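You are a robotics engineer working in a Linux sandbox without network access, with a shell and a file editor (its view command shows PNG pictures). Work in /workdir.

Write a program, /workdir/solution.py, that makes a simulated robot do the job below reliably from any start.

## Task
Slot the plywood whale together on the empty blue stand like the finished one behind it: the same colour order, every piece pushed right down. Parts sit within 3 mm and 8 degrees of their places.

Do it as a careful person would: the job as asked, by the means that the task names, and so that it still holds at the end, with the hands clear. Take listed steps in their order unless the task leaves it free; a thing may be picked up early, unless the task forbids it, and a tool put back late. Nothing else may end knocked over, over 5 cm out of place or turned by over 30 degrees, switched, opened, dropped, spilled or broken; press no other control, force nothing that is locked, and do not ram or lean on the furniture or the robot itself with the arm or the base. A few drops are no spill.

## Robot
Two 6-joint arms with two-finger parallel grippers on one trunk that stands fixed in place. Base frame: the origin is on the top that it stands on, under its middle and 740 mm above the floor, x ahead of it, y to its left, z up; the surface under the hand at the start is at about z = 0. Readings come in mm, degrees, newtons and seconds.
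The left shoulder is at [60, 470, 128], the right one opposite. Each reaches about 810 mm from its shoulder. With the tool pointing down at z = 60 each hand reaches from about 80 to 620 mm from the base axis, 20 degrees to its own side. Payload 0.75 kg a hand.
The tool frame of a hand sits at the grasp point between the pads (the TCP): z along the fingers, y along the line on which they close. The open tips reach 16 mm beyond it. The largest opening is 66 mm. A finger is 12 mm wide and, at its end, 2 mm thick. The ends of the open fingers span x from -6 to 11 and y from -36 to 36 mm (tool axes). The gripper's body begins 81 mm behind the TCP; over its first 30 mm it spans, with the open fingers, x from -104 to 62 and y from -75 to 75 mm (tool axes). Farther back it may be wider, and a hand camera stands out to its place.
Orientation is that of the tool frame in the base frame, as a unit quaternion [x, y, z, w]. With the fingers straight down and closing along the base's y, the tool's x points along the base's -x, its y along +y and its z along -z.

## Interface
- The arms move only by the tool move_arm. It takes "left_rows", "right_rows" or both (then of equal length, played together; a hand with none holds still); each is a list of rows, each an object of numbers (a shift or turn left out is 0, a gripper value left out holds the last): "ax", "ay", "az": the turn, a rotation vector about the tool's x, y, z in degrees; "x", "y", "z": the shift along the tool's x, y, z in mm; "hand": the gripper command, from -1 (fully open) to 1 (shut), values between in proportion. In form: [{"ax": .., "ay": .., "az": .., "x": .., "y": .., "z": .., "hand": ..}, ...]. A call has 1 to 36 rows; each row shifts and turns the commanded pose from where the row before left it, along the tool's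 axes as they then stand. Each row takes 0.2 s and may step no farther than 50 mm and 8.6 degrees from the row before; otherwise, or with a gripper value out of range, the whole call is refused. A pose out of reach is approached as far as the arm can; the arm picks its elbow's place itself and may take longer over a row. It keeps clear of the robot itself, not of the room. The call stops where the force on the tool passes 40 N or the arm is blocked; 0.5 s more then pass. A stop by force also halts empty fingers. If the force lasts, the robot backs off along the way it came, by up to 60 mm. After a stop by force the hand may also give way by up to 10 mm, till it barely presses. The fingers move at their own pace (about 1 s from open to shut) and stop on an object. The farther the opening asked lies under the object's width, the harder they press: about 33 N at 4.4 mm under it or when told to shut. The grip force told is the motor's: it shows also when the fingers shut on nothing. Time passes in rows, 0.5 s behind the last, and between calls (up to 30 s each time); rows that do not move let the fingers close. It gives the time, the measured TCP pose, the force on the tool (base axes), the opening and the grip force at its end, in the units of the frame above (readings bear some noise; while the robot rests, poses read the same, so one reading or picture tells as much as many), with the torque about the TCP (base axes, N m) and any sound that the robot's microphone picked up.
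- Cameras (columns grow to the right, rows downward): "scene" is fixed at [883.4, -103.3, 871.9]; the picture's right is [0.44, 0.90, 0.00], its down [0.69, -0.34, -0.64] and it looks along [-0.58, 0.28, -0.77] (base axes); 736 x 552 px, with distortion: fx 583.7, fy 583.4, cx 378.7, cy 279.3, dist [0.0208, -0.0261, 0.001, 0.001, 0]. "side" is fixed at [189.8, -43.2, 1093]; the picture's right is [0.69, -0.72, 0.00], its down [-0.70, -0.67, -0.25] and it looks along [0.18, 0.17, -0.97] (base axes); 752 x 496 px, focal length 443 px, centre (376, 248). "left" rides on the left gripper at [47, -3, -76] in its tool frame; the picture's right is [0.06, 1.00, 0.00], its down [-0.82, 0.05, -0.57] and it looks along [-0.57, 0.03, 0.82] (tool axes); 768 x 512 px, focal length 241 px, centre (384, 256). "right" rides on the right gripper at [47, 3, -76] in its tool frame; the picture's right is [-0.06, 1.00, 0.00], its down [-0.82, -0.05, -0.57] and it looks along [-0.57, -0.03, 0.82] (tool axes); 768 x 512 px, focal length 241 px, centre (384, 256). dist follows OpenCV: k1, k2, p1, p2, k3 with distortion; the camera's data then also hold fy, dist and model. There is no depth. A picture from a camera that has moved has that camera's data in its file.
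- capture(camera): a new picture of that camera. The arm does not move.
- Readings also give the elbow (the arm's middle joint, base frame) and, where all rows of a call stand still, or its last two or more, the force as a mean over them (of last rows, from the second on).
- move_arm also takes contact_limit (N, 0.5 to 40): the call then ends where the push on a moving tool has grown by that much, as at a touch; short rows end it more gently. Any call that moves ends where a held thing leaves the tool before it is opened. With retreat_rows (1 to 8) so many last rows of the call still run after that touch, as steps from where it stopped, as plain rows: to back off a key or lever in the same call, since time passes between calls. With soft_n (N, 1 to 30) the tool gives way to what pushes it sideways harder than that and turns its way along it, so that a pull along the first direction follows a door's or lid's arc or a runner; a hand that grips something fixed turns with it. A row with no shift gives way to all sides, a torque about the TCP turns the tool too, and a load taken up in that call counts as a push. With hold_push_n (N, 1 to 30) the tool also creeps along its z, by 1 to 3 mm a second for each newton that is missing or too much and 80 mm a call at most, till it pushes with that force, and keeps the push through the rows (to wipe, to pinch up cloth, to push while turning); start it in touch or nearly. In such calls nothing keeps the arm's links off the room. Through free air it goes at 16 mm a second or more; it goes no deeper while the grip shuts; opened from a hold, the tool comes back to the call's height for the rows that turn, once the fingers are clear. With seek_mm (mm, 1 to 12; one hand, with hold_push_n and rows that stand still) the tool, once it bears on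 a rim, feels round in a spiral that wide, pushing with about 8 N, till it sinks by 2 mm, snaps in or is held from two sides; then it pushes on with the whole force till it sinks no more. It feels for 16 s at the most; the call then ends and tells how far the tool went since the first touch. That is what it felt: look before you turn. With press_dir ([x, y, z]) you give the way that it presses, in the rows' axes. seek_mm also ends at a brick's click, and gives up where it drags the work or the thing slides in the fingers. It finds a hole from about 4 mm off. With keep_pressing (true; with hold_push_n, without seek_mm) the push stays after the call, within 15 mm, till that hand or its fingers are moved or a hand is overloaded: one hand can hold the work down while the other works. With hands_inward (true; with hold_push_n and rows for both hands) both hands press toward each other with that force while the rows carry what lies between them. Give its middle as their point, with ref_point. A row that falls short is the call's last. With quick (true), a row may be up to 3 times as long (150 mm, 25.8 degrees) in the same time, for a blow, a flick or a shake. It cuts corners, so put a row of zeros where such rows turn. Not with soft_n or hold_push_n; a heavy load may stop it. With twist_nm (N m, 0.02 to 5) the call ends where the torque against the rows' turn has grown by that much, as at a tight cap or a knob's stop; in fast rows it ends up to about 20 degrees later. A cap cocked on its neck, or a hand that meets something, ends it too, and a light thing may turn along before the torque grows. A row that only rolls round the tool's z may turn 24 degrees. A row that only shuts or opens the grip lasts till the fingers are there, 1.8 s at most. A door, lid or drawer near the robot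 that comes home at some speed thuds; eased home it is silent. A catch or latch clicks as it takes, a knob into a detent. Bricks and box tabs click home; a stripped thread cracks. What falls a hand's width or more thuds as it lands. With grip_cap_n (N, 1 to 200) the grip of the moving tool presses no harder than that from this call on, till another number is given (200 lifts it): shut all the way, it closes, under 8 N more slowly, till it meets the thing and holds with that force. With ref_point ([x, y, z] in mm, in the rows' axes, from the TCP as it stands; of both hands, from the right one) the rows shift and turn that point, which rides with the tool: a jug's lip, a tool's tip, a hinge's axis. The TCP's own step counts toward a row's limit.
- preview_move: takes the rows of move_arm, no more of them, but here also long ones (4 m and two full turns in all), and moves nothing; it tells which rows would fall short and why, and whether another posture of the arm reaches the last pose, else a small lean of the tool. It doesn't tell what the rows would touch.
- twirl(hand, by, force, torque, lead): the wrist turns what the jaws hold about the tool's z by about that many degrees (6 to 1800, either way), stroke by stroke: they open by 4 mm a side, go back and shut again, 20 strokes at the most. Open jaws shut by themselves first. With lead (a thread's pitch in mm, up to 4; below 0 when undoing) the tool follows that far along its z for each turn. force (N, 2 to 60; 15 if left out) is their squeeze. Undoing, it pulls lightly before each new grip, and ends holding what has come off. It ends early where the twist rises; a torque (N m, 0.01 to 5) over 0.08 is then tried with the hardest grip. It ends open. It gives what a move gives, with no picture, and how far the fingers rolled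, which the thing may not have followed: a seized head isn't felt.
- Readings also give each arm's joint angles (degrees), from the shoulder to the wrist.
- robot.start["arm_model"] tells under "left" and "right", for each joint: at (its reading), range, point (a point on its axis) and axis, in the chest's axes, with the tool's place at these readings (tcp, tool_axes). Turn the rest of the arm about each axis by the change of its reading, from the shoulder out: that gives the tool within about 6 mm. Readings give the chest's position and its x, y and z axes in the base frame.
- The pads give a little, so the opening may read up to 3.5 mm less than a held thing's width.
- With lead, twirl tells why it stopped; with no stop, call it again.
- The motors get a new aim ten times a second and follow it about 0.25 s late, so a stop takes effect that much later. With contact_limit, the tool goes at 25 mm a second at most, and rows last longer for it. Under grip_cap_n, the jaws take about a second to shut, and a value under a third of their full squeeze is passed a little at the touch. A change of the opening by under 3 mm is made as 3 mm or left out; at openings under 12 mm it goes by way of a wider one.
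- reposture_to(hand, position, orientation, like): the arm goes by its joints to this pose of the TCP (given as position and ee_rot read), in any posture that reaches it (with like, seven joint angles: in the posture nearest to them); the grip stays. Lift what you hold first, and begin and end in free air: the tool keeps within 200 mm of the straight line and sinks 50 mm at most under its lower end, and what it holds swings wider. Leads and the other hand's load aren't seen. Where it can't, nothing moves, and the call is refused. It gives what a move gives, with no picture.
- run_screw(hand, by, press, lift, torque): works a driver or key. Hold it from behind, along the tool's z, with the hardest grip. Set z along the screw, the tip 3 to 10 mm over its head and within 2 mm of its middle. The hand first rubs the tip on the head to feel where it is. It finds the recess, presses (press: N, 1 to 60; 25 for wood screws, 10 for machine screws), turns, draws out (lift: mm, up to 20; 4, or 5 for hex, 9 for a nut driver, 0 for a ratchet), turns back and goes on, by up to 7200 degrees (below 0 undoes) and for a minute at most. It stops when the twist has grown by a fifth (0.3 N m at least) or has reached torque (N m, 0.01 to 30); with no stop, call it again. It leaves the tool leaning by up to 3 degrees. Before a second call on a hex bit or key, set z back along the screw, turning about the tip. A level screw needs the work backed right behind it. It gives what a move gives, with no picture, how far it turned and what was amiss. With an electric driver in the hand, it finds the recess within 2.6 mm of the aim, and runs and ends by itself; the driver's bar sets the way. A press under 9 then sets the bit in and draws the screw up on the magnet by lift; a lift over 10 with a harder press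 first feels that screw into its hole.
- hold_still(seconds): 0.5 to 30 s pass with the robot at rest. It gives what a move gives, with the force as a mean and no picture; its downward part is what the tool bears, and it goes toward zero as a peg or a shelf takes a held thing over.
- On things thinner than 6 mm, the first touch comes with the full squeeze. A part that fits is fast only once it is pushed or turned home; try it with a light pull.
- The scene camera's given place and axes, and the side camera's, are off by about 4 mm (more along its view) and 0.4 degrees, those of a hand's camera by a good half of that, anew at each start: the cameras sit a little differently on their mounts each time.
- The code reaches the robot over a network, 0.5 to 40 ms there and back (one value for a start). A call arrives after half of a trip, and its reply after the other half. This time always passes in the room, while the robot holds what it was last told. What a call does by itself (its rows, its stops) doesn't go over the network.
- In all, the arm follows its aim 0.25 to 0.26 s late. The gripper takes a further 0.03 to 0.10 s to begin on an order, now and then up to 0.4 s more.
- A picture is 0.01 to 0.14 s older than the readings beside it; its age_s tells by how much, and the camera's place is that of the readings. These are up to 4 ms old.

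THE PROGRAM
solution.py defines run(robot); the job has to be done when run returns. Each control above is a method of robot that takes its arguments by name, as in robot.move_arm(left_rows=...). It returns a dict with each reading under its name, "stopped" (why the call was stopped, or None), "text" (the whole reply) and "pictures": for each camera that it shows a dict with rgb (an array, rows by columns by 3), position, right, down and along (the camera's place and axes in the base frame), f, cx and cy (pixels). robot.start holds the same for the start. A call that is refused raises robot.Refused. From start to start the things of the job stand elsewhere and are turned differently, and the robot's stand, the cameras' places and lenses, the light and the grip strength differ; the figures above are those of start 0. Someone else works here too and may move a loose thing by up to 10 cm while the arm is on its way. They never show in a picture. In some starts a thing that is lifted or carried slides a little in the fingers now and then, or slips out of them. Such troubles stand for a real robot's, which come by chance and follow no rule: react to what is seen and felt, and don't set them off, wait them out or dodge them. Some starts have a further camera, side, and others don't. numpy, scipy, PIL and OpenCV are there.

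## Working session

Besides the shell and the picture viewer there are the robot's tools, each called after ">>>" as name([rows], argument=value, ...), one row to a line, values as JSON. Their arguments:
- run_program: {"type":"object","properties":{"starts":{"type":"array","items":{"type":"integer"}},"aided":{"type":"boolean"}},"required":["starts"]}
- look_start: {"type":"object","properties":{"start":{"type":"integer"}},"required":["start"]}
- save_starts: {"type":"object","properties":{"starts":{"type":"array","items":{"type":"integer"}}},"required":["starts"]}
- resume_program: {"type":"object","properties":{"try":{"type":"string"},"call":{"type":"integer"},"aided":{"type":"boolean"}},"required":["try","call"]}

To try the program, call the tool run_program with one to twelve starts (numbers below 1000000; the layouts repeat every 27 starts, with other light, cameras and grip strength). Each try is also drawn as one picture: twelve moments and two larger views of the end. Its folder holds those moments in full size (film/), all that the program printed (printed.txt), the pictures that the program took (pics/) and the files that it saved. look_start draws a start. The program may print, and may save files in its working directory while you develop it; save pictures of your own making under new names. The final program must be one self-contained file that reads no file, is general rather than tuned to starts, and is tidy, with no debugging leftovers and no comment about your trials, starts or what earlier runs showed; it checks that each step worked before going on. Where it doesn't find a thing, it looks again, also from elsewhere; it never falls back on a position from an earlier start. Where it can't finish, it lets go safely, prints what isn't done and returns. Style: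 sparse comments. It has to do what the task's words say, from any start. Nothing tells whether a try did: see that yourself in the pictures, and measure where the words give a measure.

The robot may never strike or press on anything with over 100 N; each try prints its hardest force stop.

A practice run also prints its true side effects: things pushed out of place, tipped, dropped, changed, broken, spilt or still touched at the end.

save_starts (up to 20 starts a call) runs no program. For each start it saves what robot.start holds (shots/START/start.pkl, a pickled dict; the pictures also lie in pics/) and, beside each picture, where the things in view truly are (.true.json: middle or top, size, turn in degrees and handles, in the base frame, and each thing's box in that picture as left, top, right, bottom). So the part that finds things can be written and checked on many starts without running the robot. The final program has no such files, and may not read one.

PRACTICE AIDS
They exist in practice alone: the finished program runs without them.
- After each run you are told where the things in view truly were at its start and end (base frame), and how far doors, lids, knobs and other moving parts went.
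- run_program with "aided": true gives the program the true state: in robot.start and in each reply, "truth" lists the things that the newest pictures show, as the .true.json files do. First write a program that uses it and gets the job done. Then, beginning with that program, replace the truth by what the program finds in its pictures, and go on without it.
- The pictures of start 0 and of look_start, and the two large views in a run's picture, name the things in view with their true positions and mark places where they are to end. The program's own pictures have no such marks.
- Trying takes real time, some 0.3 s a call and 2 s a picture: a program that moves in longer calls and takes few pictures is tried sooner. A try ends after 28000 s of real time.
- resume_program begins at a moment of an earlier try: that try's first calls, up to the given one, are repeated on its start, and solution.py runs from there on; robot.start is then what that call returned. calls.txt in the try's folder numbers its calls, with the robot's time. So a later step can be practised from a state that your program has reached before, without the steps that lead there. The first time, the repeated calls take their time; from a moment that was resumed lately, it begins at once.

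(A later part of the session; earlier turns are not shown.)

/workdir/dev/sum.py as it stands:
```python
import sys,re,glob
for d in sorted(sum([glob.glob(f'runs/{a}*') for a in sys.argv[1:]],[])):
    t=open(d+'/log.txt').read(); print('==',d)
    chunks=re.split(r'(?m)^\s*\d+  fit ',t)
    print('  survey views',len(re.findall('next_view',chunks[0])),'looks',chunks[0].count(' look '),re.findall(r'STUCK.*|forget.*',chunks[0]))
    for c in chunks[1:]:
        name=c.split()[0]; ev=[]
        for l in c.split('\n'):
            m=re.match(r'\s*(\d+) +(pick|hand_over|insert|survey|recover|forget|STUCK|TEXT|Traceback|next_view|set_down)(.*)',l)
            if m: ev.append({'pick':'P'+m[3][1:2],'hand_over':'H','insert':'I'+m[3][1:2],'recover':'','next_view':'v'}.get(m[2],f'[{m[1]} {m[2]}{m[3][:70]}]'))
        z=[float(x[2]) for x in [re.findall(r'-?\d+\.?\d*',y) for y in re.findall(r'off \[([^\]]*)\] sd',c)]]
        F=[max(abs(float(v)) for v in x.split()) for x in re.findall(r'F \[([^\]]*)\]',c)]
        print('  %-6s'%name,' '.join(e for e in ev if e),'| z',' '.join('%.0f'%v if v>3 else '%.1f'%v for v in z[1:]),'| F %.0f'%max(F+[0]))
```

>>> run_program(starts=[40506,40811,41112,41411,41710,42009,42308,42588,42889,43174,43487,43788])

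```text
start 40506: the program ran to its end; ended at 1060 s after 501 calls; force stops 0; side effects: none; picture: runs/028_start40506/film.png
truly, at the start (base frame, mm): blue whale stand middle [219.0, 80.0, 12.0], turned -94.0 degrees; whale body middle [93.0, 173.0, 78.0], turned 92.0 degrees; red whale rib middle [106.0, -151.0, 61.0], turned 71.0 degrees; orange whale rib middle [228.0, 387.0, 60.0], turned 54.0 degrees; yellow whale rib middle [277.0, 456.0, 58.0], turned 54.0 degrees; green whale rib middle [78.0, -230.0, 54.0], turned 71.0 degrees; blue whale rib middle [203.0, 353.0, 48.0], turned 54.0 degrees; purple whale rib middle [120.0, -111.0, 43.0], turned 71.0 degrees; whale tail middle [92.0, -191.0, 43.0], turned 71.0 degrees; whale spout middle [252.0, 421.0, 43.0], turned 54.0 degrees; grooved block middle [240.0, 404.0, 11.0], turned 54.0 degrees
truly, at the end (base frame, mm): blue whale stand middle [211.0, 60.0, 12.0], turned -92.0 degrees; whale body middle [210.0, 50.0, 78.0], turned -92.0 degrees; red whale rib middle [212.0, 126.0, 95.0], turned 89.0 degrees; orange whale rib middle [211.0, 98.0, 94.0], turned 89.0 degrees; yellow whale rib middle [211.0, 70.0, 92.0], turned 89.0 degrees; green whale rib middle [210.0, 42.0, 88.0], turned -91.0 degrees; blue whale rib middle [209.0, 14.0, 82.0], turned 89.0 degrees; purple whale rib middle [208.0, -14.0, 77.0], turned 88.0 degrees; whale tail middle [207.0, -70.0, 147.0], turned -92.0 degrees; whale spout middle [214.0, 156.0, 137.0], turned 90.0 degrees; grooved block middle [240.0, 404.0, 11.0], turned 54.0 degrees; grooved block middle [99.0, -171.0, 11.0], turned 71.0 degrees; grooved rail middle [93.0, 157.0, 11.0], turned 92.0 degrees
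the left arm was stopped: stopped in row 5 (left hand): the held thing left the tool; the commanded pose is now the measured one
the stand isn't where it was
The whale is finished.
real 1688 cpu 125 calls 501

start 40811: the program ran to its end; ended at 884 s after 427 calls; force stops 0; side effects: none; picture: runs/028_start40811/film.png
truly, at the start (base frame, mm): blue whale stand middle [262.0, 76.0, 12.0], turned -85.0 degrees; whale body middle [104.0, 138.0, 78.0], turned 104.0 degrees; red whale rib middle [169.0, -234.0, 61.0], turned 95.0 degrees; orange whale rib middle [209.0, 350.0, 60.0], turned 79.0 degrees; yellow whale rib middle [225.0, 432.0, 58.0], turned 79.0 degrees; green whale rib middle [177.0, -318.0, 54.0], turned 95.0 degrees; blue whale rib middle [201.0, 309.0, 48.0], turned 79.0 degrees; purple whale rib middle [165.0, -192.0, 43.0], turned 95.0 degrees; whale tail middle [173.0, -276.0, 43.0], turned 95.0 degrees; whale spout middle [217.0, 391.0, 43.0], turned 79.0 degrees; grooved block middle [213.0, 370.0, 11.0], turned 79.0 degrees; grooved block middle [171.0, -255.0, 11.0], turned 95.0 degrees; grooved rail middle [108.0, 123.0, 11.0], turned 104.0 degrees
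truly, at the end (base frame, mm): blue whale stand middle [264.0, 76.0, 12.0], turned -85.0 degrees; whale body middle [264.0, 67.0, 78.0], turned -85.0 degrees; red whale rib middle [258.0, 142.0, 95.0], turned -85.0 degrees; orange whale rib middle [261.0, 114.0, 94.0], turned 94.0 degrees; yellow whale rib middle [263.0, 87.0, 92.0], turned -85.0 degrees; green whale rib middle [265.0, 59.0, 88.0], turned 95.0 degrees; blue whale rib middle [267.0, 31.0, 82.0], turned 95.0 degrees; purple whale rib middle [269.0, 3.0, 77.0], turned -86.0 degrees; whale tail middle [274.0, -53.0, 147.0], turned -85.0 degrees; whale spout middle [256.0, 172.0, 137.0], turned -85.0 degrees; grooved block middle [213.0, 371.0, 11.0], turned 79.0 degrees; grooved block middle [171.0, -256.0, 11.0], turned 95.0 degrees
The whale is finished.
real 1412 cpu 101 calls 427

start 41112: the program ran to its end; ended at 824 s after 395 calls; force stops 0; side effects: none; picture: runs/028_start41112/film.png
truly, at the start (base frame, mm): blue whale stand middle [285.0, -110.0, 12.0], turned 65.0 degrees; whale body middle [150.0, -97.0, 78.0], turned 91.0 degrees; red whale rib middle [245.0, -403.0, 61.0], turned 119.0 degrees; orange whale rib middle [216.0, 147.0, 60.0], turned 77.0 degrees; yellow whale rib middle [235.0, 228.0, 58.0], turned 77.0 degrees; green whale rib middle [286.0, -477.0, 54.0], turned 119.0 degrees; blue whale rib middle [206.0, 106.0, 48.0], turned 77.0 degrees; purple whale rib middle [225.0, -367.0, 43.0], turned 119.0 degrees; whale tail middle [265.0, -440.0, 43.0], turned 119.0 degrees; whale spout middle [225.0, 188.0, 43.0], turned 77.0 degrees; grooved rail middle [151.0, -112.0, 11.0], turned 91.0 degrees; grooved block middle [221.0, 167.0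, 11.0], turned 77.0 degrees; grooved block middle [255.0, -422.0, 11.0], turned 119.0 degrees; finished whale model middle [-32.0, -237.0, 92.0], turned 125.0 degrees
truly, at the end (base frame, mm): blue whale stand middle [286.0, -110.0, 12.0], turned 65.0 degrees; whale body middle [289.0, -102.0, 78.0], turned 65.0 degrees; red whale rib middle [257.0, -170.0, 95.0], turned -114.0 degrees; orange whale rib middle [269.0, -145.0, 94.0], turned 65.0 degrees; yellow whale rib middle [281.0, -120.0, 92.0], turned 65.0 degrees; green whale rib middle [293.0, -94.0, 88.0], turned -115.0 degrees; blue whale rib middle [305.0, -69.0, 82.0], turned 65.0 degrees; purple whale rib middle [317.0, -44.0, 77.0], turned 69.0 degrees; whale tail middle [341.0, 7.0, 147.0], turned 65.0 degrees; whale spout middle [244.0, -197.0, 137.0], turned 65.0 degrees; grooved block middle [255.0, -422.0, 11.0], turned 119.0 degrees; grooved block middle [221.0, 169.0, 11.0], turned 77.0 degrees; finished whale model middle [-32.0, -237.0, 92.0], turned 125.0 degrees
The whale is finished.
real 1313 cpu 90 calls 395

start 41411: the program ran to its end; ended at 866 s after 413 calls; force stops 0; side effects: none; picture: runs/028_start41411/film.png
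truly, at the start (base frame, mm): blue whale stand middle [291.0, -128.0, 12.0], turned 105.0 degrees; whale body middle [133.0, -170.0, 78.0], turned 91.0 degrees; red whale rib middle [367.0, -367.0, 61.0], turned 125.0 degrees; orange whale rib middle [297.0, 183.0, 60.0], turned 115.0 degrees; yellow whale rib middle [262.0, 259.0, 58.0], turned 115.0 degrees; green whale rib middle [415.0, -436.0, 54.0], turned 125.0 degrees; blue whale rib middle [315.0, 145.0, 48.0], turned 115.0 degrees; purple whale rib middle [343.0, -333.0, 43.0], turned 125.0 degrees; whale tail middle [391.0, -401.0, 43.0], turned 125.0 degrees; whale spout middle [280.0, 221.0, 43.0], turned 115.0 degrees; grooved block middle [288.0, 202.0, 11.0], turned 115.0 degrees; grooved block middle [379.0, -384.0, 11.0], turned 125.0 degrees; grooved rail middle [133.0, -185.0, 11.0], turned 91.0 degrees
truly, at the end (base frame, mm): blue whale stand middle [292.0, -127.0, 12.0], turned 105.0 degrees; whale body middle [289.0, -118.0, 78.0], turned 105.0 degrees; red whale rib middle [309.0, -190.0, 95.0], turned 104.0 degrees; orange whale rib middle [302.0, -164.0, 94.0], turned 104.0 degrees; yellow whale rib middle [294.0, -137.0, 92.0], turned -75.0 degrees; green whale rib middle [287.0, -110.0, 88.0], turned 105.0 degrees; blue whale rib middle [280.0, -83.0, 82.0], turned 105.0 degrees; purple whale rib middle [272.0, -56.0, 77.0], turned -75.0 degrees; whale tail middle [257.0, -2.0, 147.0], turned 105.0 degrees; whale spout middle [317.0, -219.0, 137.0], turned -75.0 degrees; grooved block middle [379.0, -383.0, 11.0], turned 125.0 degrees; grooved block middle [288.0, 204.0, 11.0], turned 114.0 degrees; grooved rail middle [133.0, -185.0, 11.0], turned 91.0 degrees
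The whale is finished.
real 1355 cpu 86 calls 413

start 41710: the program ran to its end; ended at 895 s after 436 calls; force stops 0; side effects: none; picture: runs/028_start41710/film.png
truly, at the start (base frame, mm): blue whale stand middle [316.0, 47.0, 12.0], turned 80.0 degrees; whale body middle [149.0, 104.0, 78.0], turned 120.0 degrees; red whale rib middle [218.0, -259.0, 61.0], turned 93.0 degrees; orange whale rib middle [335.0, 254.0, 60.0], turned 82.0 degrees; yellow whale rib middle [347.0, 337.0, 58.0], turned 82.0 degrees; green whale rib middle [223.0, -343.0, 54.0], turned 93.0 degrees; blue whale rib middle [329.0, 212.0, 48.0], turned 82.0 degrees; purple whale rib middle [215.0, -217.0, 43.0], turned 93.0 degrees; whale tail middle [220.0, -301.0, 43.0], turned 93.0 degrees; whale spout middle [341.0, 295.0, 43.0], turned 82.0 degrees; grooved block middle [338.0, 275.0, 11.0], turned 82.0 degrees; grooved rail middle [157.0, 91.0, 11.0], turned 120.0 degrees; grooved block middle [219.0, -280.0, 11.0], turned 93.0 degrees
truly, at the end (base frame, mm): blue whale stand middle [317.0, 46.0, 12.0], turned 79.0 degrees; whale body middle [319.0, 55.0, 78.0], turned 79.0 degrees; red whale rib middle [305.0, -19.0, 95.0], turned 78.0 degrees; orange whale rib middle [310.0, 8.0, 94.0], turned 79.0 degrees; yellow whale rib middle [315.0, 35.0, 92.0], turned 79.0 degrees; green whale rib middle [321.0, 63.0, 88.0], turned 79.0 degrees; blue whale rib middle [326.0, 90.0, 82.0], turned 79.0 degrees; purple whale rib middle [331.0, 118.0, 77.0], turned -101.0 degrees; whale tail middle [342.0, 173.0, 147.0], turned 80.0 degrees; whale spout middle [299.0, -49.0, 137.0], turned 79.0 degrees; grooved block middle [339.0, 275.0, 11.0], turned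 82.0 degrees; grooved block middle [219.0, -281.0, 11.0], turned 94.0 degrees
The whale is finished.
real 1493 cpu 86 calls 436

start 42009: the program ran to its end; ended at 881 s after 412 calls; force stops 0; side effects: none; picture: runs/028_start42009/film.png
truly, at the start (base frame, mm): blue whale stand middle [305.0, 63.0, 12.0], turned 96.0 degrees; whale body middle [147.0, 174.0, 78.0], turned 67.0 degrees; red whale rib middle [238.0, -183.0, 61.0], turned 64.0 degrees; orange whale rib middle [323.0, 296.0, 60.0], turned 83.0 degrees; yellow whale rib middle [333.0, 379.0, 58.0], turned 83.0 degrees; green whale rib middle [202.0, -259.0, 54.0], turned 64.0 degrees; blue whale rib middle [319.0, 254.0, 48.0], turned 83.0 degrees; purple whale rib middle [256.0, -145.0, 43.0], turned 64.0 degrees; whale tail middle [220.0, -221.0, 43.0], turned 64.0 degrees; whale spout middle [328.0, 338.0, 43.0], turned 83.0 degrees; grooved block middle [326.0, 317.0, 11.0], turned 83.0 degrees; grooved block middle [229.0, -202.0, 11.0], turned 64.0 degrees; grooved rail middle [141.0, 159.0, 11.0], turned 67.0 degrees; finished whale model middle [-12.0, -217.0, 92.0], turned 96.0 degrees
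truly, at the end (base frame, mm): blue whale stand middle [306.0, 63.0, 12.0], turned 97.0 degrees; whale body middle [307.0, 72.0, 78.0], turned 97.0 degrees; red whale rib middle [316.0, -2.0, 95.0], turned -84.0 degrees; orange whale rib middle [313.0, 25.0, 94.0], turned 97.0 degrees; yellow whale rib middle [310.0, 53.0, 92.0], turned 97.0 degrees; green whale rib middle [306.0, 81.0, 88.0], turned -83.0 degrees; blue whale rib middle [303.0, 108.0, 82.0], turned 97.0 degrees; purple whale rib middle [300.0, 136.0, 77.0], turned 97.0 degrees; whale tail middle [296.0, 192.0, 147.0], turned 96.0 degrees; whale spout middle [321.0, -32.0, 137.0], turned 97.0 degrees; grooved block middle [323.0, 316.0, 11.0], turned 81.0 degrees; grooved block middle [229.0, -202.0, 11.0], turned 64.0 degrees; grooved rail middle [141.0, 159.0, 11.0], turned 67.0 degrees; finished whale model middle [-12.0, -217.0, 92.0], turned 96.0 degrees
The whale is finished.
real 1361 cpu 100 calls 412

start 42308: the program ran to its end; ended at 902 s after 422 calls; force stops 0; side effects: none; picture: runs/028_start42308/film.png
truly, at the start (base frame, mm): blue whale stand middle [127.0, -114.0, 12.0], turned 79.0 degrees; whale body middle [265.0, -148.0, 78.0], turned -89.0 degrees; red whale rib middle [45.0, 188.0, 61.0], turned -99.0 degrees; orange whale rib middle [235.0, -382.0, 60.0], turned -63.0 degrees; yellow whale rib middle [273.0, -457.0, 58.0], turned -63.0 degrees; green whale rib middle [58.0, 271.0, 54.0], turned -99.0 degrees; blue whale rib middle [215.0, -344.0, 48.0], turned -63.0 degrees; purple whale rib middle [39.0, 147.0, 43.0], turned -99.0 degrees; whale tail middle [52.0, 229.0, 43.0], turned -99.0 degrees; whale spout middle [254.0,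 -419.0, 43.0], turned -63.0 degrees; grooved block middle [244.0, -400.0, 11.0], turned -63.0 degrees; finished whale model middle [434.0, 62.0, 92.0], turned -90.0 degrees; grooved rail middle [265.0, -132.0, 11.0], turned -89.0 degrees
truly, at the end (base frame, mm): blue whale stand middle [127.0, -114.0, 12.0], turned 79.0 degrees; whale body middle [129.0, -105.0, 78.0], turned 79.0 degrees; red whale rib middle [114.0, -178.0, 95.0], turned 79.0 degrees; orange whale rib middle [120.0, -151.0, 94.0], turned -101.0 degrees; yellow whale rib middle [125.0, -123.0, 92.0], turned -102.0 degrees; green whale rib middle [131.0, -96.0, 88.0], turned 78.0 degrees; blue whale rib middle [136.0, -69.0, 82.0], turned -101.0 degrees; purple whale rib middle [142.0, -41.0, 77.0], turned 79.0 degrees; whale tail middle [153.0, 13.0, 147.0], turned 79.0 degrees; whale spout middle [108.0, -208.0, 137.0], turned -101.0 degrees; grooved block middle [244.0, -400.0, 11.0], turned -63.0 degrees; grooved rail middle [265.0, -132.0, 11.0], turned -89.0 degrees; grooved block middle [48.0, 211.0, 11.0], turned -99.0 degrees
the blue rib isn't where it was
The whale is finished.
real 1394 cpu 87 calls 422

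start 42588: the program ran to its end; ended at 953 s after 441 calls; force stops 0; side effects: none; picture: runs/028_start42588/film.png
truly, at the start (base frame, mm): blue whale stand middle [317.0, -128.0, 12.0], turned -90.0 degrees; whale body middle [123.0, -78.0, 78.0], turned 112.0 degrees; red whale rib middle [209.0, -378.0, 61.0], turned 114.0 degrees; orange whale rib middle [319.0, 85.0, 60.0], turned 55.0 degrees; yellow whale rib middle [367.0, 154.0, 58.0], turned 55.0 degrees; green whale rib middle [244.0, -454.0, 54.0], turned 114.0 degrees; blue whale rib middle [295.0, 51.0, 48.0], turned 55.0 degrees; purple whale rib middle [192.0, -339.0, 43.0], turned 114.0 degrees; whale tail middle [226.0, -416.0, 43.0], turned 114.0 degrees; whale spout middle [343.0, 119.0, 43.0], turned 55.0 degrees; grooved block middle [218.0, -397.0, 11.0], turned 114.0 degrees; grooved rail middle [129.0, -92.0, 11.0], turned 112.0 degrees; grooved block middle [331.0, 102.0, 11.0], turned 55.0 degrees; finished whale model middle [-41.0, -218.0, 92.0], turned 107.0 degrees
truly, at the end (base frame, mm): blue whale stand middle [318.0, -128.0, 12.0], turned -90.0 degrees; whale body middle [317.0, -137.0, 78.0], turned -90.0 degrees; red whale rib middle [317.0, -62.0, 95.0], turned 90.0 degrees; orange whale rib middle [318.0, -90.0, 94.0], turned 90.0 degrees; yellow whale rib middle [318.0, -117.0, 92.0], turned -90.0 degrees; green whale rib middle [317.0, -145.0, 88.0], turned 90.0 degrees; blue whale rib middle [317.0, -173.0, 82.0], turned -90.0 degrees; purple whale rib middle [317.0, -201.0, 77.0], turned 90.0 degrees; whale tail middle [317.0, -257.0, 147.0], turned -90.0 degrees; whale spout middle [318.0, -32.0, 137.0], turned 90.0 degrees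; grooved block middle [218.0, -397.0, 11.0], turned 114.0 degrees; grooved block middle [331.0, 102.0, 11.0], turned 55.0 degrees
The whale is finished.
real 1574 cpu 81 calls 441

start 42889: the program ran to its end; ended at 927 s after 430 calls; force stops 0; side effects: none; picture: runs/028_start42889/film.png
truly, at the start (base frame, mm): blue whale stand middle [156.0, -40.0, 12.0], turned -86.0 degrees; whale body middle [290.0, 1.0, 78.0], turned -71.0 degrees; red whale rib middle [80.0, 190.0, 61.0], turned -110.0 degrees; orange whale rib middle [51.0, -246.0, 60.0], turned -94.0 degrees; yellow whale rib middle [45.0, -330.0, 58.0], turned -94.0 degrees; green whale rib middle [109.0, 269.0, 54.0], turned -110.0 degrees; blue whale rib middle [54.0, -204.0, 48.0], turned -94.0 degrees; purple whale rib middle [66.0, 151.0, 43.0], turned -110.0 degrees; whale tail middle [94.0, 230.0, 43.0], turned -110.0 degrees; whale spout middle [48.0, -288.0, 43.0], turned -94.0 degrees; grooved rail middle [285.0, 16.0, 11.0], turned -71.0 degrees; finished whale model middle [422.0, 321.0, 92.0], turned -48.0 degrees; grooved block middle [49.0, -267.0, 11.0], turned -94.0 degrees; grooved block middle [87.0, 210.0, 11.0], turned -110.0 degrees
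truly, at the end (base frame, mm): blue whale stand middle [157.0, -40.0, 12.0], turned -86.0 degrees; whale body middle [157.0, -49.0, 78.0], turned -86.0 degrees; red whale rib middle [152.0, 26.0, 95.0], turned 95.0 degrees; orange whale rib middle [154.0, -1.0, 94.0], turned 94.0 degrees; yellow whale rib middle [156.0, -29.0, 92.0], turned -86.0 degrees; green whale rib middle [158.0, -57.0, 88.0], turned 94.0 degrees; blue whale rib middle [160.0, -85.0, 82.0], turned -86.0 degrees; purple whale rib middle [162.0, -113.0, 77.0], turned 94.0 degrees; whale tail middle [166.0, -169.0, 147.0], turned 94.0 degrees; whale spout middle [150.0, 57.0, 137.0], turned 95.0 degrees; finished whale model middle [422.0, 321.0, 92.0], turned -48.0 degrees; grooved block middle [49.0, -267.0, 11.0], turned -94.0 degrees; grooved block middle [88.0, 212.0, 11.0], turned -109.0 degrees
The whale is finished.
real 1499 cpu 87 calls 430

start 43174: the program ran to its end; ended at 872 s after 408 calls; force stops 0; side effects: none; picture: runs/028_start43174/film.png
truly, at the start (base frame, mm): blue whale stand middle [399.0, -56.0, 12.0], turned -76.0 degrees; whale body middle [135.0, -152.0, 78.0], turned 71.0 degrees; red whale rib middle [315.0, -312.0, 61.0], turned 96.0 degrees; orange whale rib middle [189.0, 164.0, 60.0], turned 71.0 degrees; yellow whale rib middle [216.0, 244.0, 58.0], turned 71.0 degrees; green whale rib middle [324.0, -395.0, 54.0], turned 96.0 degrees; blue whale rib middle [176.0, 124.0, 48.0], turned 71.0 degrees; purple whale rib middle [311.0, -270.0, 43.0], turned 96.0 degrees; whale tail middle [320.0, -354.0, 43.0], turned 96.0 degrees; whale spout middle [202.0, 204.0, 43.0], turned 71.0 degrees; grooved block middle [195.0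, 184.0, 11.0], turned 71.0 degrees; grooved block middle [318.0, -333.0, 11.0], turned 96.0 degrees; grooved rail middle [130.0, -166.0, 11.0], turned 71.0 degrees
truly, at the end (base frame, mm): blue whale stand middle [400.0, -55.0, 12.0], turned -76.0 degrees; whale body middle [402.0, -64.0, 78.0], turned -76.0 degrees; red whale rib middle [383.0, 9.0, 95.0], turned 105.0 degrees; orange whale rib middle [390.0, -18.0, 94.0], turned 104.0 degrees; yellow whale rib middle [397.0, -45.0, 92.0], turned -75.0 degrees; green whale rib middle [404.0, -72.0, 88.0], turned 105.0 degrees; blue whale rib middle [411.0, -99.0, 82.0], turned -75.0 degrees; purple whale rib middle [418.0, -127.0, 77.0], turned 105.0 degrees; whale tail middle [432.0, -181.0, 147.0], turned 104.0 degrees; whale spout middle [376.0, 38.0, 137.0], turned 104.0 degrees; grooved block middle [318.0, -333.0, 11.0], turned 96.0 degrees; grooved block middle [195.0, 184.0, 11.0], turned 71.0 degrees; grooved rail middle [130.0, -166.0, 11.0], turned 71.0 degrees
The whale is finished.
real 1336 cpu 80 calls 408

start 43487: the program ran to its end; ended at 1022 s after 462 calls; force stops 0; side effects: none; picture: runs/028_start43487/film.png
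truly, at the start (base frame, mm): blue whale stand middle [227.0, -23.0, 12.0], turned 107.0 degrees; whale body middle [97.0, 71.0, 78.0], turned 89.0 degrees; red whale rib middle [289.0, -296.0, 61.0], turned 109.0 degrees; orange whale rib middle [221.0, 254.0, 60.0], turned 96.0 degrees; yellow whale rib middle [212.0, 338.0, 58.0], turned 96.0 degrees; green whale rib middle [316.0, -376.0, 54.0], turned 109.0 degrees; blue whale rib middle [225.0, 212.0, 48.0], turned 96.0 degrees; purple whale rib middle [275.0, -256.0, 43.0], turned 109.0 degrees; whale tail middle [302.0, -336.0, 43.0], turned 109.0 degrees; whale spout middle [216.0, 296.0, 43.0], turned 96.0 degrees; grooved block middle [296.0, -316.0, 11.0], turned 109.0 degrees; grooved block middle [218.0, 275.0, 11.0], turned 96.0 degrees; grooved rail middle [97.0, 56.0, 11.0], turned 89.0 degrees; finished whale model middle [-77.0, -219.0, 92.0], turned 118.0 degrees
truly, at the end (base frame, mm): blue whale stand middle [233.0, -21.0, 12.0], turned 109.0 degrees; whale body middle [230.0, -13.0, 78.0], turned 109.0 degrees; red whale rib middle [255.0, -84.0, 95.0], turned 110.0 degrees; orange whale rib middle [245.0, -58.0, 94.0], turned -71.0 degrees; yellow whale rib middle [236.0, -31.0, 92.0], turned -71.0 degrees; green whale rib middle [227.0, -5.0, 88.0], turned 109.0 degrees; blue whale rib middle [218.0, 21.0, 82.0], turned 109.0 degrees; purple whale rib middle [209.0, 48.0, 77.0], turned 109.0 degrees; whale tail middle [190.0, 101.0, 147.0], turned 109.0 degrees; whale spout middle [265.0, -112.0, 137.0], turned -71.0 degrees; grooved block middle [295.0, -315.0, 11.0], turned 109.0 degrees; grooved block middle [218.0, 276.0, 11.0], turned 96.0 degrees
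The whale is finished.
real 1702 cpu 121 calls 462

start 43788: the program ran to its end; ended at 833 s after 405 calls; force stops 0; side effects: none; picture: runs/028_start43788/film.png
truly, at the start (base frame, mm): blue whale stand middle [249.0, 82.0, 12.0], turned 97.0 degrees; whale body middle [123.0, 161.0, 78.0], turned 81.0 degrees; red whale rib middle [298.0, -190.0, 61.0], turned 54.0 degrees; orange whale rib middle [228.0, 341.0, 60.0], turned 93.0 degrees; yellow whale rib middle [224.0, 425.0, 58.0], turned 93.0 degrees; green whale rib middle [248.0, -258.0, 54.0], turned 54.0 degrees; blue whale rib middle [230.0, 299.0, 48.0], turned 93.0 degrees; purple whale rib middle [323.0, -156.0, 43.0], turned 54.0 degrees; whale tail middle [273.0, -224.0, 43.0], turned 54.0 degrees; whale spout middle [226.0, 383.0, 43.0], turned 93.0 degrees; grooved block middle [227.0, 362.0, 11.0], turned 93.0 degrees; grooved block middle [286.0, -207.0, 11.0], turned 54.0 degrees; grooved rail middle [121.0, 146.0, 11.0], turned 81.0 degrees; finished whale model middle [75.0, -219.0, 92.0], turned 86.0 degrees
truly, at the end (base frame, mm): blue whale stand middle [249.0, 82.0, 12.0], turned 97.0 degrees; whale body middle [248.0, 91.0, 78.0], turned 97.0 degrees; red whale rib middle [257.0, 16.0, 95.0], turned -83.0 degrees; orange whale rib middle [254.0, 44.0, 94.0], turned 97.0 degrees; yellow whale rib middle [250.0, 72.0, 92.0], turned 97.0 degrees; green whale rib middle [247.0, 100.0, 88.0], turned -84.0 degrees; blue whale rib middle [244.0, 127.0, 82.0], turned -83.0 degrees; purple whale rib middle [240.0, 155.0, 77.0], turned 97.0 degrees; whale tail middle [233.0, 211.0, 147.0], turned 97.0 degrees; whale spout middle [261.0, -13.0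, 137.0], turned 97.0 degrees; grooved block middle [227.0, 361.0, 11.0], turned 93.0 degrees; grooved block middle [285.0, -208.0, 11.0], turned 54.0 degrees; finished whale model middle [75.0, -219.0, 92.0], turned 86.0 degrees; grooved rail middle [121.0, 146.0, 11.0], turned 81.0 degrees
The whale is finished.
real 1304 cpu 76 calls 405
```

```bash
cd /workdir; python3 dev/sum.py 028 2>&1 | tail -30; grep -n "STUCK\|TEXT\|forget" runs/028_start40506/log.txt runs/028_start42308/log.txt runs/028_start43487/log.txt | cut -c1-260
```

```text
  purple Pr Ir | z 70 57 38 19 -0.5 -0.1 | F 4
  blue   Pl H Ir | z 83 69 44 25 0.1 0.2 | F 5
  green  Pr Ir | z 90 79 50 30 -0.7 -0.6 | F 6
  yellow Pl H Ir | z 99 86 54 47 55 34 -0.7 -0.7 | F 6
  orange Pl Il | z 102 92 53 39 -3.3 -0.0 | F 13
  red    Pr Ir | z 103 92 57 39 0.6 0.7 | F 10
  spout  Pl Il | z 42 30 22 7 -1.0 -0.7 | F 9
  tail   Pr Ir | z 40 29 23 8 -0.2 0.2 0.1 | F 6
== runs/028_start43487
  survey views 0 looks 11 []
  body   Pl Il | z 19 9 0.5 0.4 | F 7
  purple Pr Ir | z 71 57 39 18 -0.5 0.1 | F 8
  blue   Pl Il | z 80 70 43 24 -0.0 0.1 | F 9
  green  Pr Ir | z 90 79 49 29 -1.1 -0.7 | F 6
  yellow Pl H Ir | z 99 86 54 48 53 36 -2.6 -2.1 | F 7
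  orange Pl H Ir | z 101 91 56 42 53 46 57 46 55 39 0.0 0.4 | F 7
  red    Pr Ir | z 103 92 57 39 -0.6 -0.4 | F 5
  spout  Pl H Ir | z 43 30 24 6 0.3 -0.2 | F 4
  tail   Pr Ir | z 42 25 21 6 -1.0 0.1 0.3 | F 14
== runs/028_start43788
  survey views 0 looks 11 []
  body   Pl Il | z 19 8 0.4 0.3 | F 8
  purple Pl Il | z 69 57 37 19 -0.7 -0.2 | F 12
  blue   Pl Il | z 80 71 45 26 0.3 0.5 | F 6
  green  Pr Ir | z 89 77 48 29 -0.5 -0.4 | F 9
  yellow Pl Il | z 99 87 52 35 -2.1 -0.6 | F 8
  orange Pl Il | z 105 93 56 37 -1.1 -0.7 | F 9
  red    Pr Ir | z 101 94 57 52 59 42 -0.1 0.0 | F 9
  spout  Pl Il | z 40 27 20 4 -0.2 0.1 | F 14
  tail   Pr H Il | z 41 29 24 7 -0.5 0.1 0.1 | F 10
runs/028_start40506/log.txt:66: 36     TEXT stopped in row 5 (left hand): the held thing left the tool; the commanded pose is now the measured one clock: 118.4 | left_position: [90.9, 167.9, 181.3] | left_ee_rot: [0.686, 0.728, 0.006, -0.014] | left_ft_force: 
runs/028_start40506/log.txt:67: 36     STUCK the left arm was stopped: stopped in row 5 (left hand): the held thing left the tool; the commanded pose is now the measured one
runs/028_start40506/log.txt:71: 37    forget body
runs/028_start40506/log.txt:331:181    forget stand
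runs/028_start40506/log.txt:332:181    STUCK the stand isn't where it was
runs/028_start42308/log.txt:228:147    STUCK the blue rib isn't where it was
```

View /workdir/runs/028_start40506/film.png

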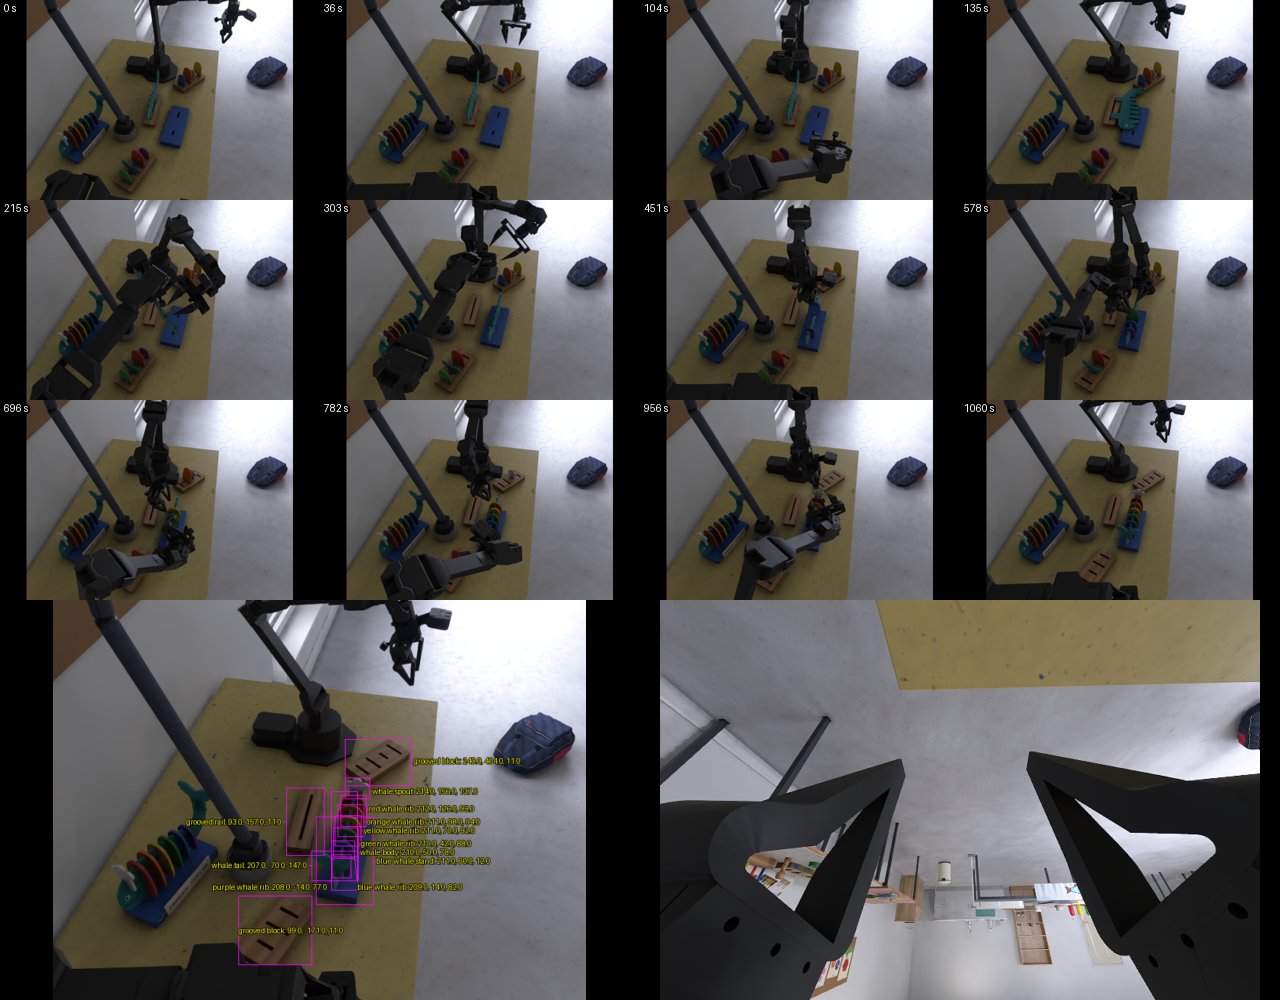

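```bash
cd /workdir && sed -n 48,135p runs/028_start40506/log.txt | cut -c1-230
```

```text
 25  fit body
 25   plan body
 25    0.9s left -0@10,111 w6 None  
 25   pick left body
 26     > l 25 free miss [-0.5  0.5 -0.1] [ 0.27 -0.17  0.21 -0.29 -0.14  0.73] gap 66.1 F [ 0.  2. -1.] q [ 83 -10 100   0  91  -3]
 28     look le sc 0.4s chi 3 sta 0.98/300 rai 0.93/642 blo 0.78/209 mod 0.88/570 blo 0.90/250 bod 0.96/358
 28          body sup 0.96/358 
 28    grip 22.0
 29     gap 22.0 0.1
 30     > l 8 free miss [-0.1 -0.2 -1.7] [-0.12  0.01  0.32  0.23 -0.49 -0.19] gap 22.0 F [-0. -4.  1.] q [ 83  -8 112   1  77  -4]
 31     look le 0.2s chi 2 sta 0.98/118 rai 0.94/445 blo 0.00/0 mod 0.00/0 blo 0.90/255 bod 0.94/265
 31          body sup 0.94/265 
 31    take left body
 32      > l 5 free miss [-0.6 -0.4  0. ] [ 0.07  0.09 -0.11  0.09  0.06  0.09] gap 22.0 F [ 0. -1. -1.] q [ 83  -7 114   1  74  -4]
 33      > l 6 free miss [-0.5  0.1  0.1] [ 0.03 -0.01 -0.01  0.1   0.06  0.01] gap 22.0 F [ 0. -2.  0.] q [ 83  -6 117   1  71  -4]
 33     grip 0.0
 34      gap 4.9 32.7
 35     > l 6 push miss [-2.2  0.2 -1.3] [ 0.36  0.03  0.22  0.07 -0.16  0.4 ] gap 4.9 F [ 0.  1. -3.] q [ 83  -7 114   1  75  -3]
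 36     TEXT stopped in row 5 (left hand): the held thing left the tool; the commanded pose is now the measured one clock: 118.4 | left_position: [90.9, 167.9, 181.3] | left_ee_rot: [0.686, 0.728, 0.006, -0.014] | left_ft_force: [
 36     STUCK the left arm was stopped: stopped in row 5 (left hand): the held thing left the tool; the commanded pose is now the measured one
 36   recover
 36    grip 0.0
 37     gap 0.0 25.7
 37    forget body
 38     > r 10 push miss [ 0.3 -0.1 -1.5] [-0.05  0.15  0.13  0.15 -0.07 -0.12] gap 66.1 F [-3. -1. -2.] q [ 40   4 108  62  62 101]
 38    park left
 39      > l 22 free miss [0.7 0.7 0.1] [ 0.23  0.25 -0.21 -0.5   0.15  0.34] gap 0.0 F [ 0.  0. -1.] q [  5 -35 115  -1  80   0]
 39    park right
 40      > r 31 free miss [-0.1 -1.5 -0.7] [-0.41  0.21 -0.08  0.07  0.29 -0.29] gap 66.1 F [ 0. -0. -0.] q [  5 -35 115   0  80   0]
 40    park left
 40    park right
 40   survey body
 41      sweep rail wood (125, 125) 0.70 [0. 4. 0. 0. 0. 0.] 0.0s
 41      try rail 1 0.63 0.4s
 41     look sc 0.8s chi 1 sta 0.82/153 rai 0.61/117 blo 0.77/206 mod 0.82/608 blo 0.89/205
 41     0.0s missing ['body'] colours True slots True
 41     fallen body 0.0s [[164 208   4]] 
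 42      sweep rail wood (125, 125) 0.75 [-4.  0.  0.  0.  0.  0.] 0.0s
 42      try rail 1 0.62 0.3s
 42     look si 0.7s chi 1 sta 0.76/143 rai 0.65/108 blo 0.88/252 mod 0.83/362 blo 0.85/249
 42     0.0s missing ['body'] colours True slots True
 42     fallen body 0.1s [[172 184  26]] 
 42    next_view
 42     grip 66.0
 43      gap 66.1 0.1
 44      > l 23 free miss [-1.3 -1.3  0.1] [ 0.44 -0.04  0.03  0.05 -0.08  0.05] gap 66.1 F [-3.  0. -2.] q [ 13 -23 122  50  99  64]
 45      sweep stand blue (125, 125) 0.47 [-8.  3.  0.  0.  0.  0.] 0.0s
 45      try stand 1 0.68 0.5s
 45      sweep rail wood (125, 125) 0.67 [0. 0. 0. 0. 0. 0.] 0.0s
 45      try rail 1 0.66 0.5s
 45     look le 1.6s chi 2 sta 0.68/169 rai 0.66/147 blo 0.80/384 mod 0.87/162 blo 0.90/258
 45     0.1s missing ['body'] colours True slots True
 45      try body 4 0.91 0.9s
 45     fallen body 4.3s [] (array([168., 180.,  29.]), array([-0.03, -0.  ,  1.  ]), array([1.  , 0.03, 0.03]))
 45   plan body
 45    0.9s left 90@59,26 w23 None  
 45   pick left body
 46     > l 21 free miss [-0.2  1.7  0.6] [ 0.01 -0.39  0.23 -0.07  0.11 -0.04] gap 66.1 F [ 0. -0.  0.] q [ 76 -17 123  -1  75  80]
 48     look le sc 0.9s chi 2 sta 0.99/192 rai 0.90/377 blo 0.78/214 mod 0.83/610 blo 0.83/232 bod 0.93/685
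 48          body sup 0.93/685 
 48    grip 39.3
 49     gap 39.1 0.1
 50     > l 8 free miss [ 2.3 -1.2  0.6] [-0.35  0.16 -0.29 -0.13 -0.02 -0.04] gap 39.1 F [-0. -2.  1.] q [ 76 -11 132  -1  60  80]
 51     look le 0.1s chi 2 sta 0.85/71 rai 0.82/289 blo 0.00/0 mod 0.00/0 blo 0.00/0 bod 0.86/404
 51          body sup 0.86/404 
 51    take left body
 52      > l 5 free miss [-0.8 -2.   0.3] [ 0.21  0.21 -0.29  0.11 -0.03  0.31] gap 39.1 F [-0. -0. -1.] q [ 76  -8 134  -1  55  80]
 53      > l 2 free miss [-0.2 -0.8  0.3] [ 0.1   0.   -0.08 -0.03 -0.07 -0.17] gap 39.1 F [ 1. -0.  0.] q [ 76  -8 134  -1  55  80]
 54      > l 6 push miss [-0.5  0.4 -0.9] [-0.06  0.12  0.08  0.23 -0.07 -0.07] gap 39.1 F [ 2. -3. -0.] q [ 76  -6 136  -1  51  80]
 54     grip 0.0
 55      gap 23.2 33.0
 56     > l 6 push miss [-0.5  2.7 -2.7] [ 0.08  0.14  0.5  -0.17 -0.18  0.35] gap 23.2 F [-1.  3. -2.] q [ 76  -9 134  -1  56  80]
 57     > l 4 free miss [ 0.4  1.6 -2.5] [-0.25  0.24  0.3   0.09 -0.16 -0.21] gap 23.2 F [ 0.  1. -1.] q [ 76 -13 131  -1  64  80]
 57   plan body
 57    0.5s right 10@10,111 w6 [151. -28. 255.  21.  15. -45.]  crowd 0.0
 57   hand_over body right
 57    park right
 59     > l 37 free miss [ 0.6  1.3 -1.5] [-0.12 -0.17  0.46 -0.15 -0.03 -0.55] gap 23.2 F [ 2. -3.  0.] q [ 54  31  68  79  83 -75]
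 59    watch right body
 61      > r 43 free miss [-0.9  1.9  0.2] [-0.01  0.38 -0.35 -0.2   0.07 -0.25] gap 66.1 F [ 1. -1.  2.] q [ 113   -1  125 -101   87  -17]
 62     look ri 0.1s chi 0 bod 0.95/718
 62          body sup 0.95/718 [ 0.1  0.  -0.  -0.   0.8  0.3]
 62    grip 22.0
 63     gap 22.4 0.0
 65     > r 41 free miss [ 1.3  0.1 -1.5] [-0.15  0.14  0.07 -0.03  0.04 -0.23] gap 22.4 F [-0. -0. -1.] q [ 59  -6  72  27  92 -73]
 66     look ri 0.1s chi 0 bod 0.96/260
 66          body sup 0.96/260 [ 0.7  0.  -0.4  0.1  0.9  1.5]
 66    take right body
```

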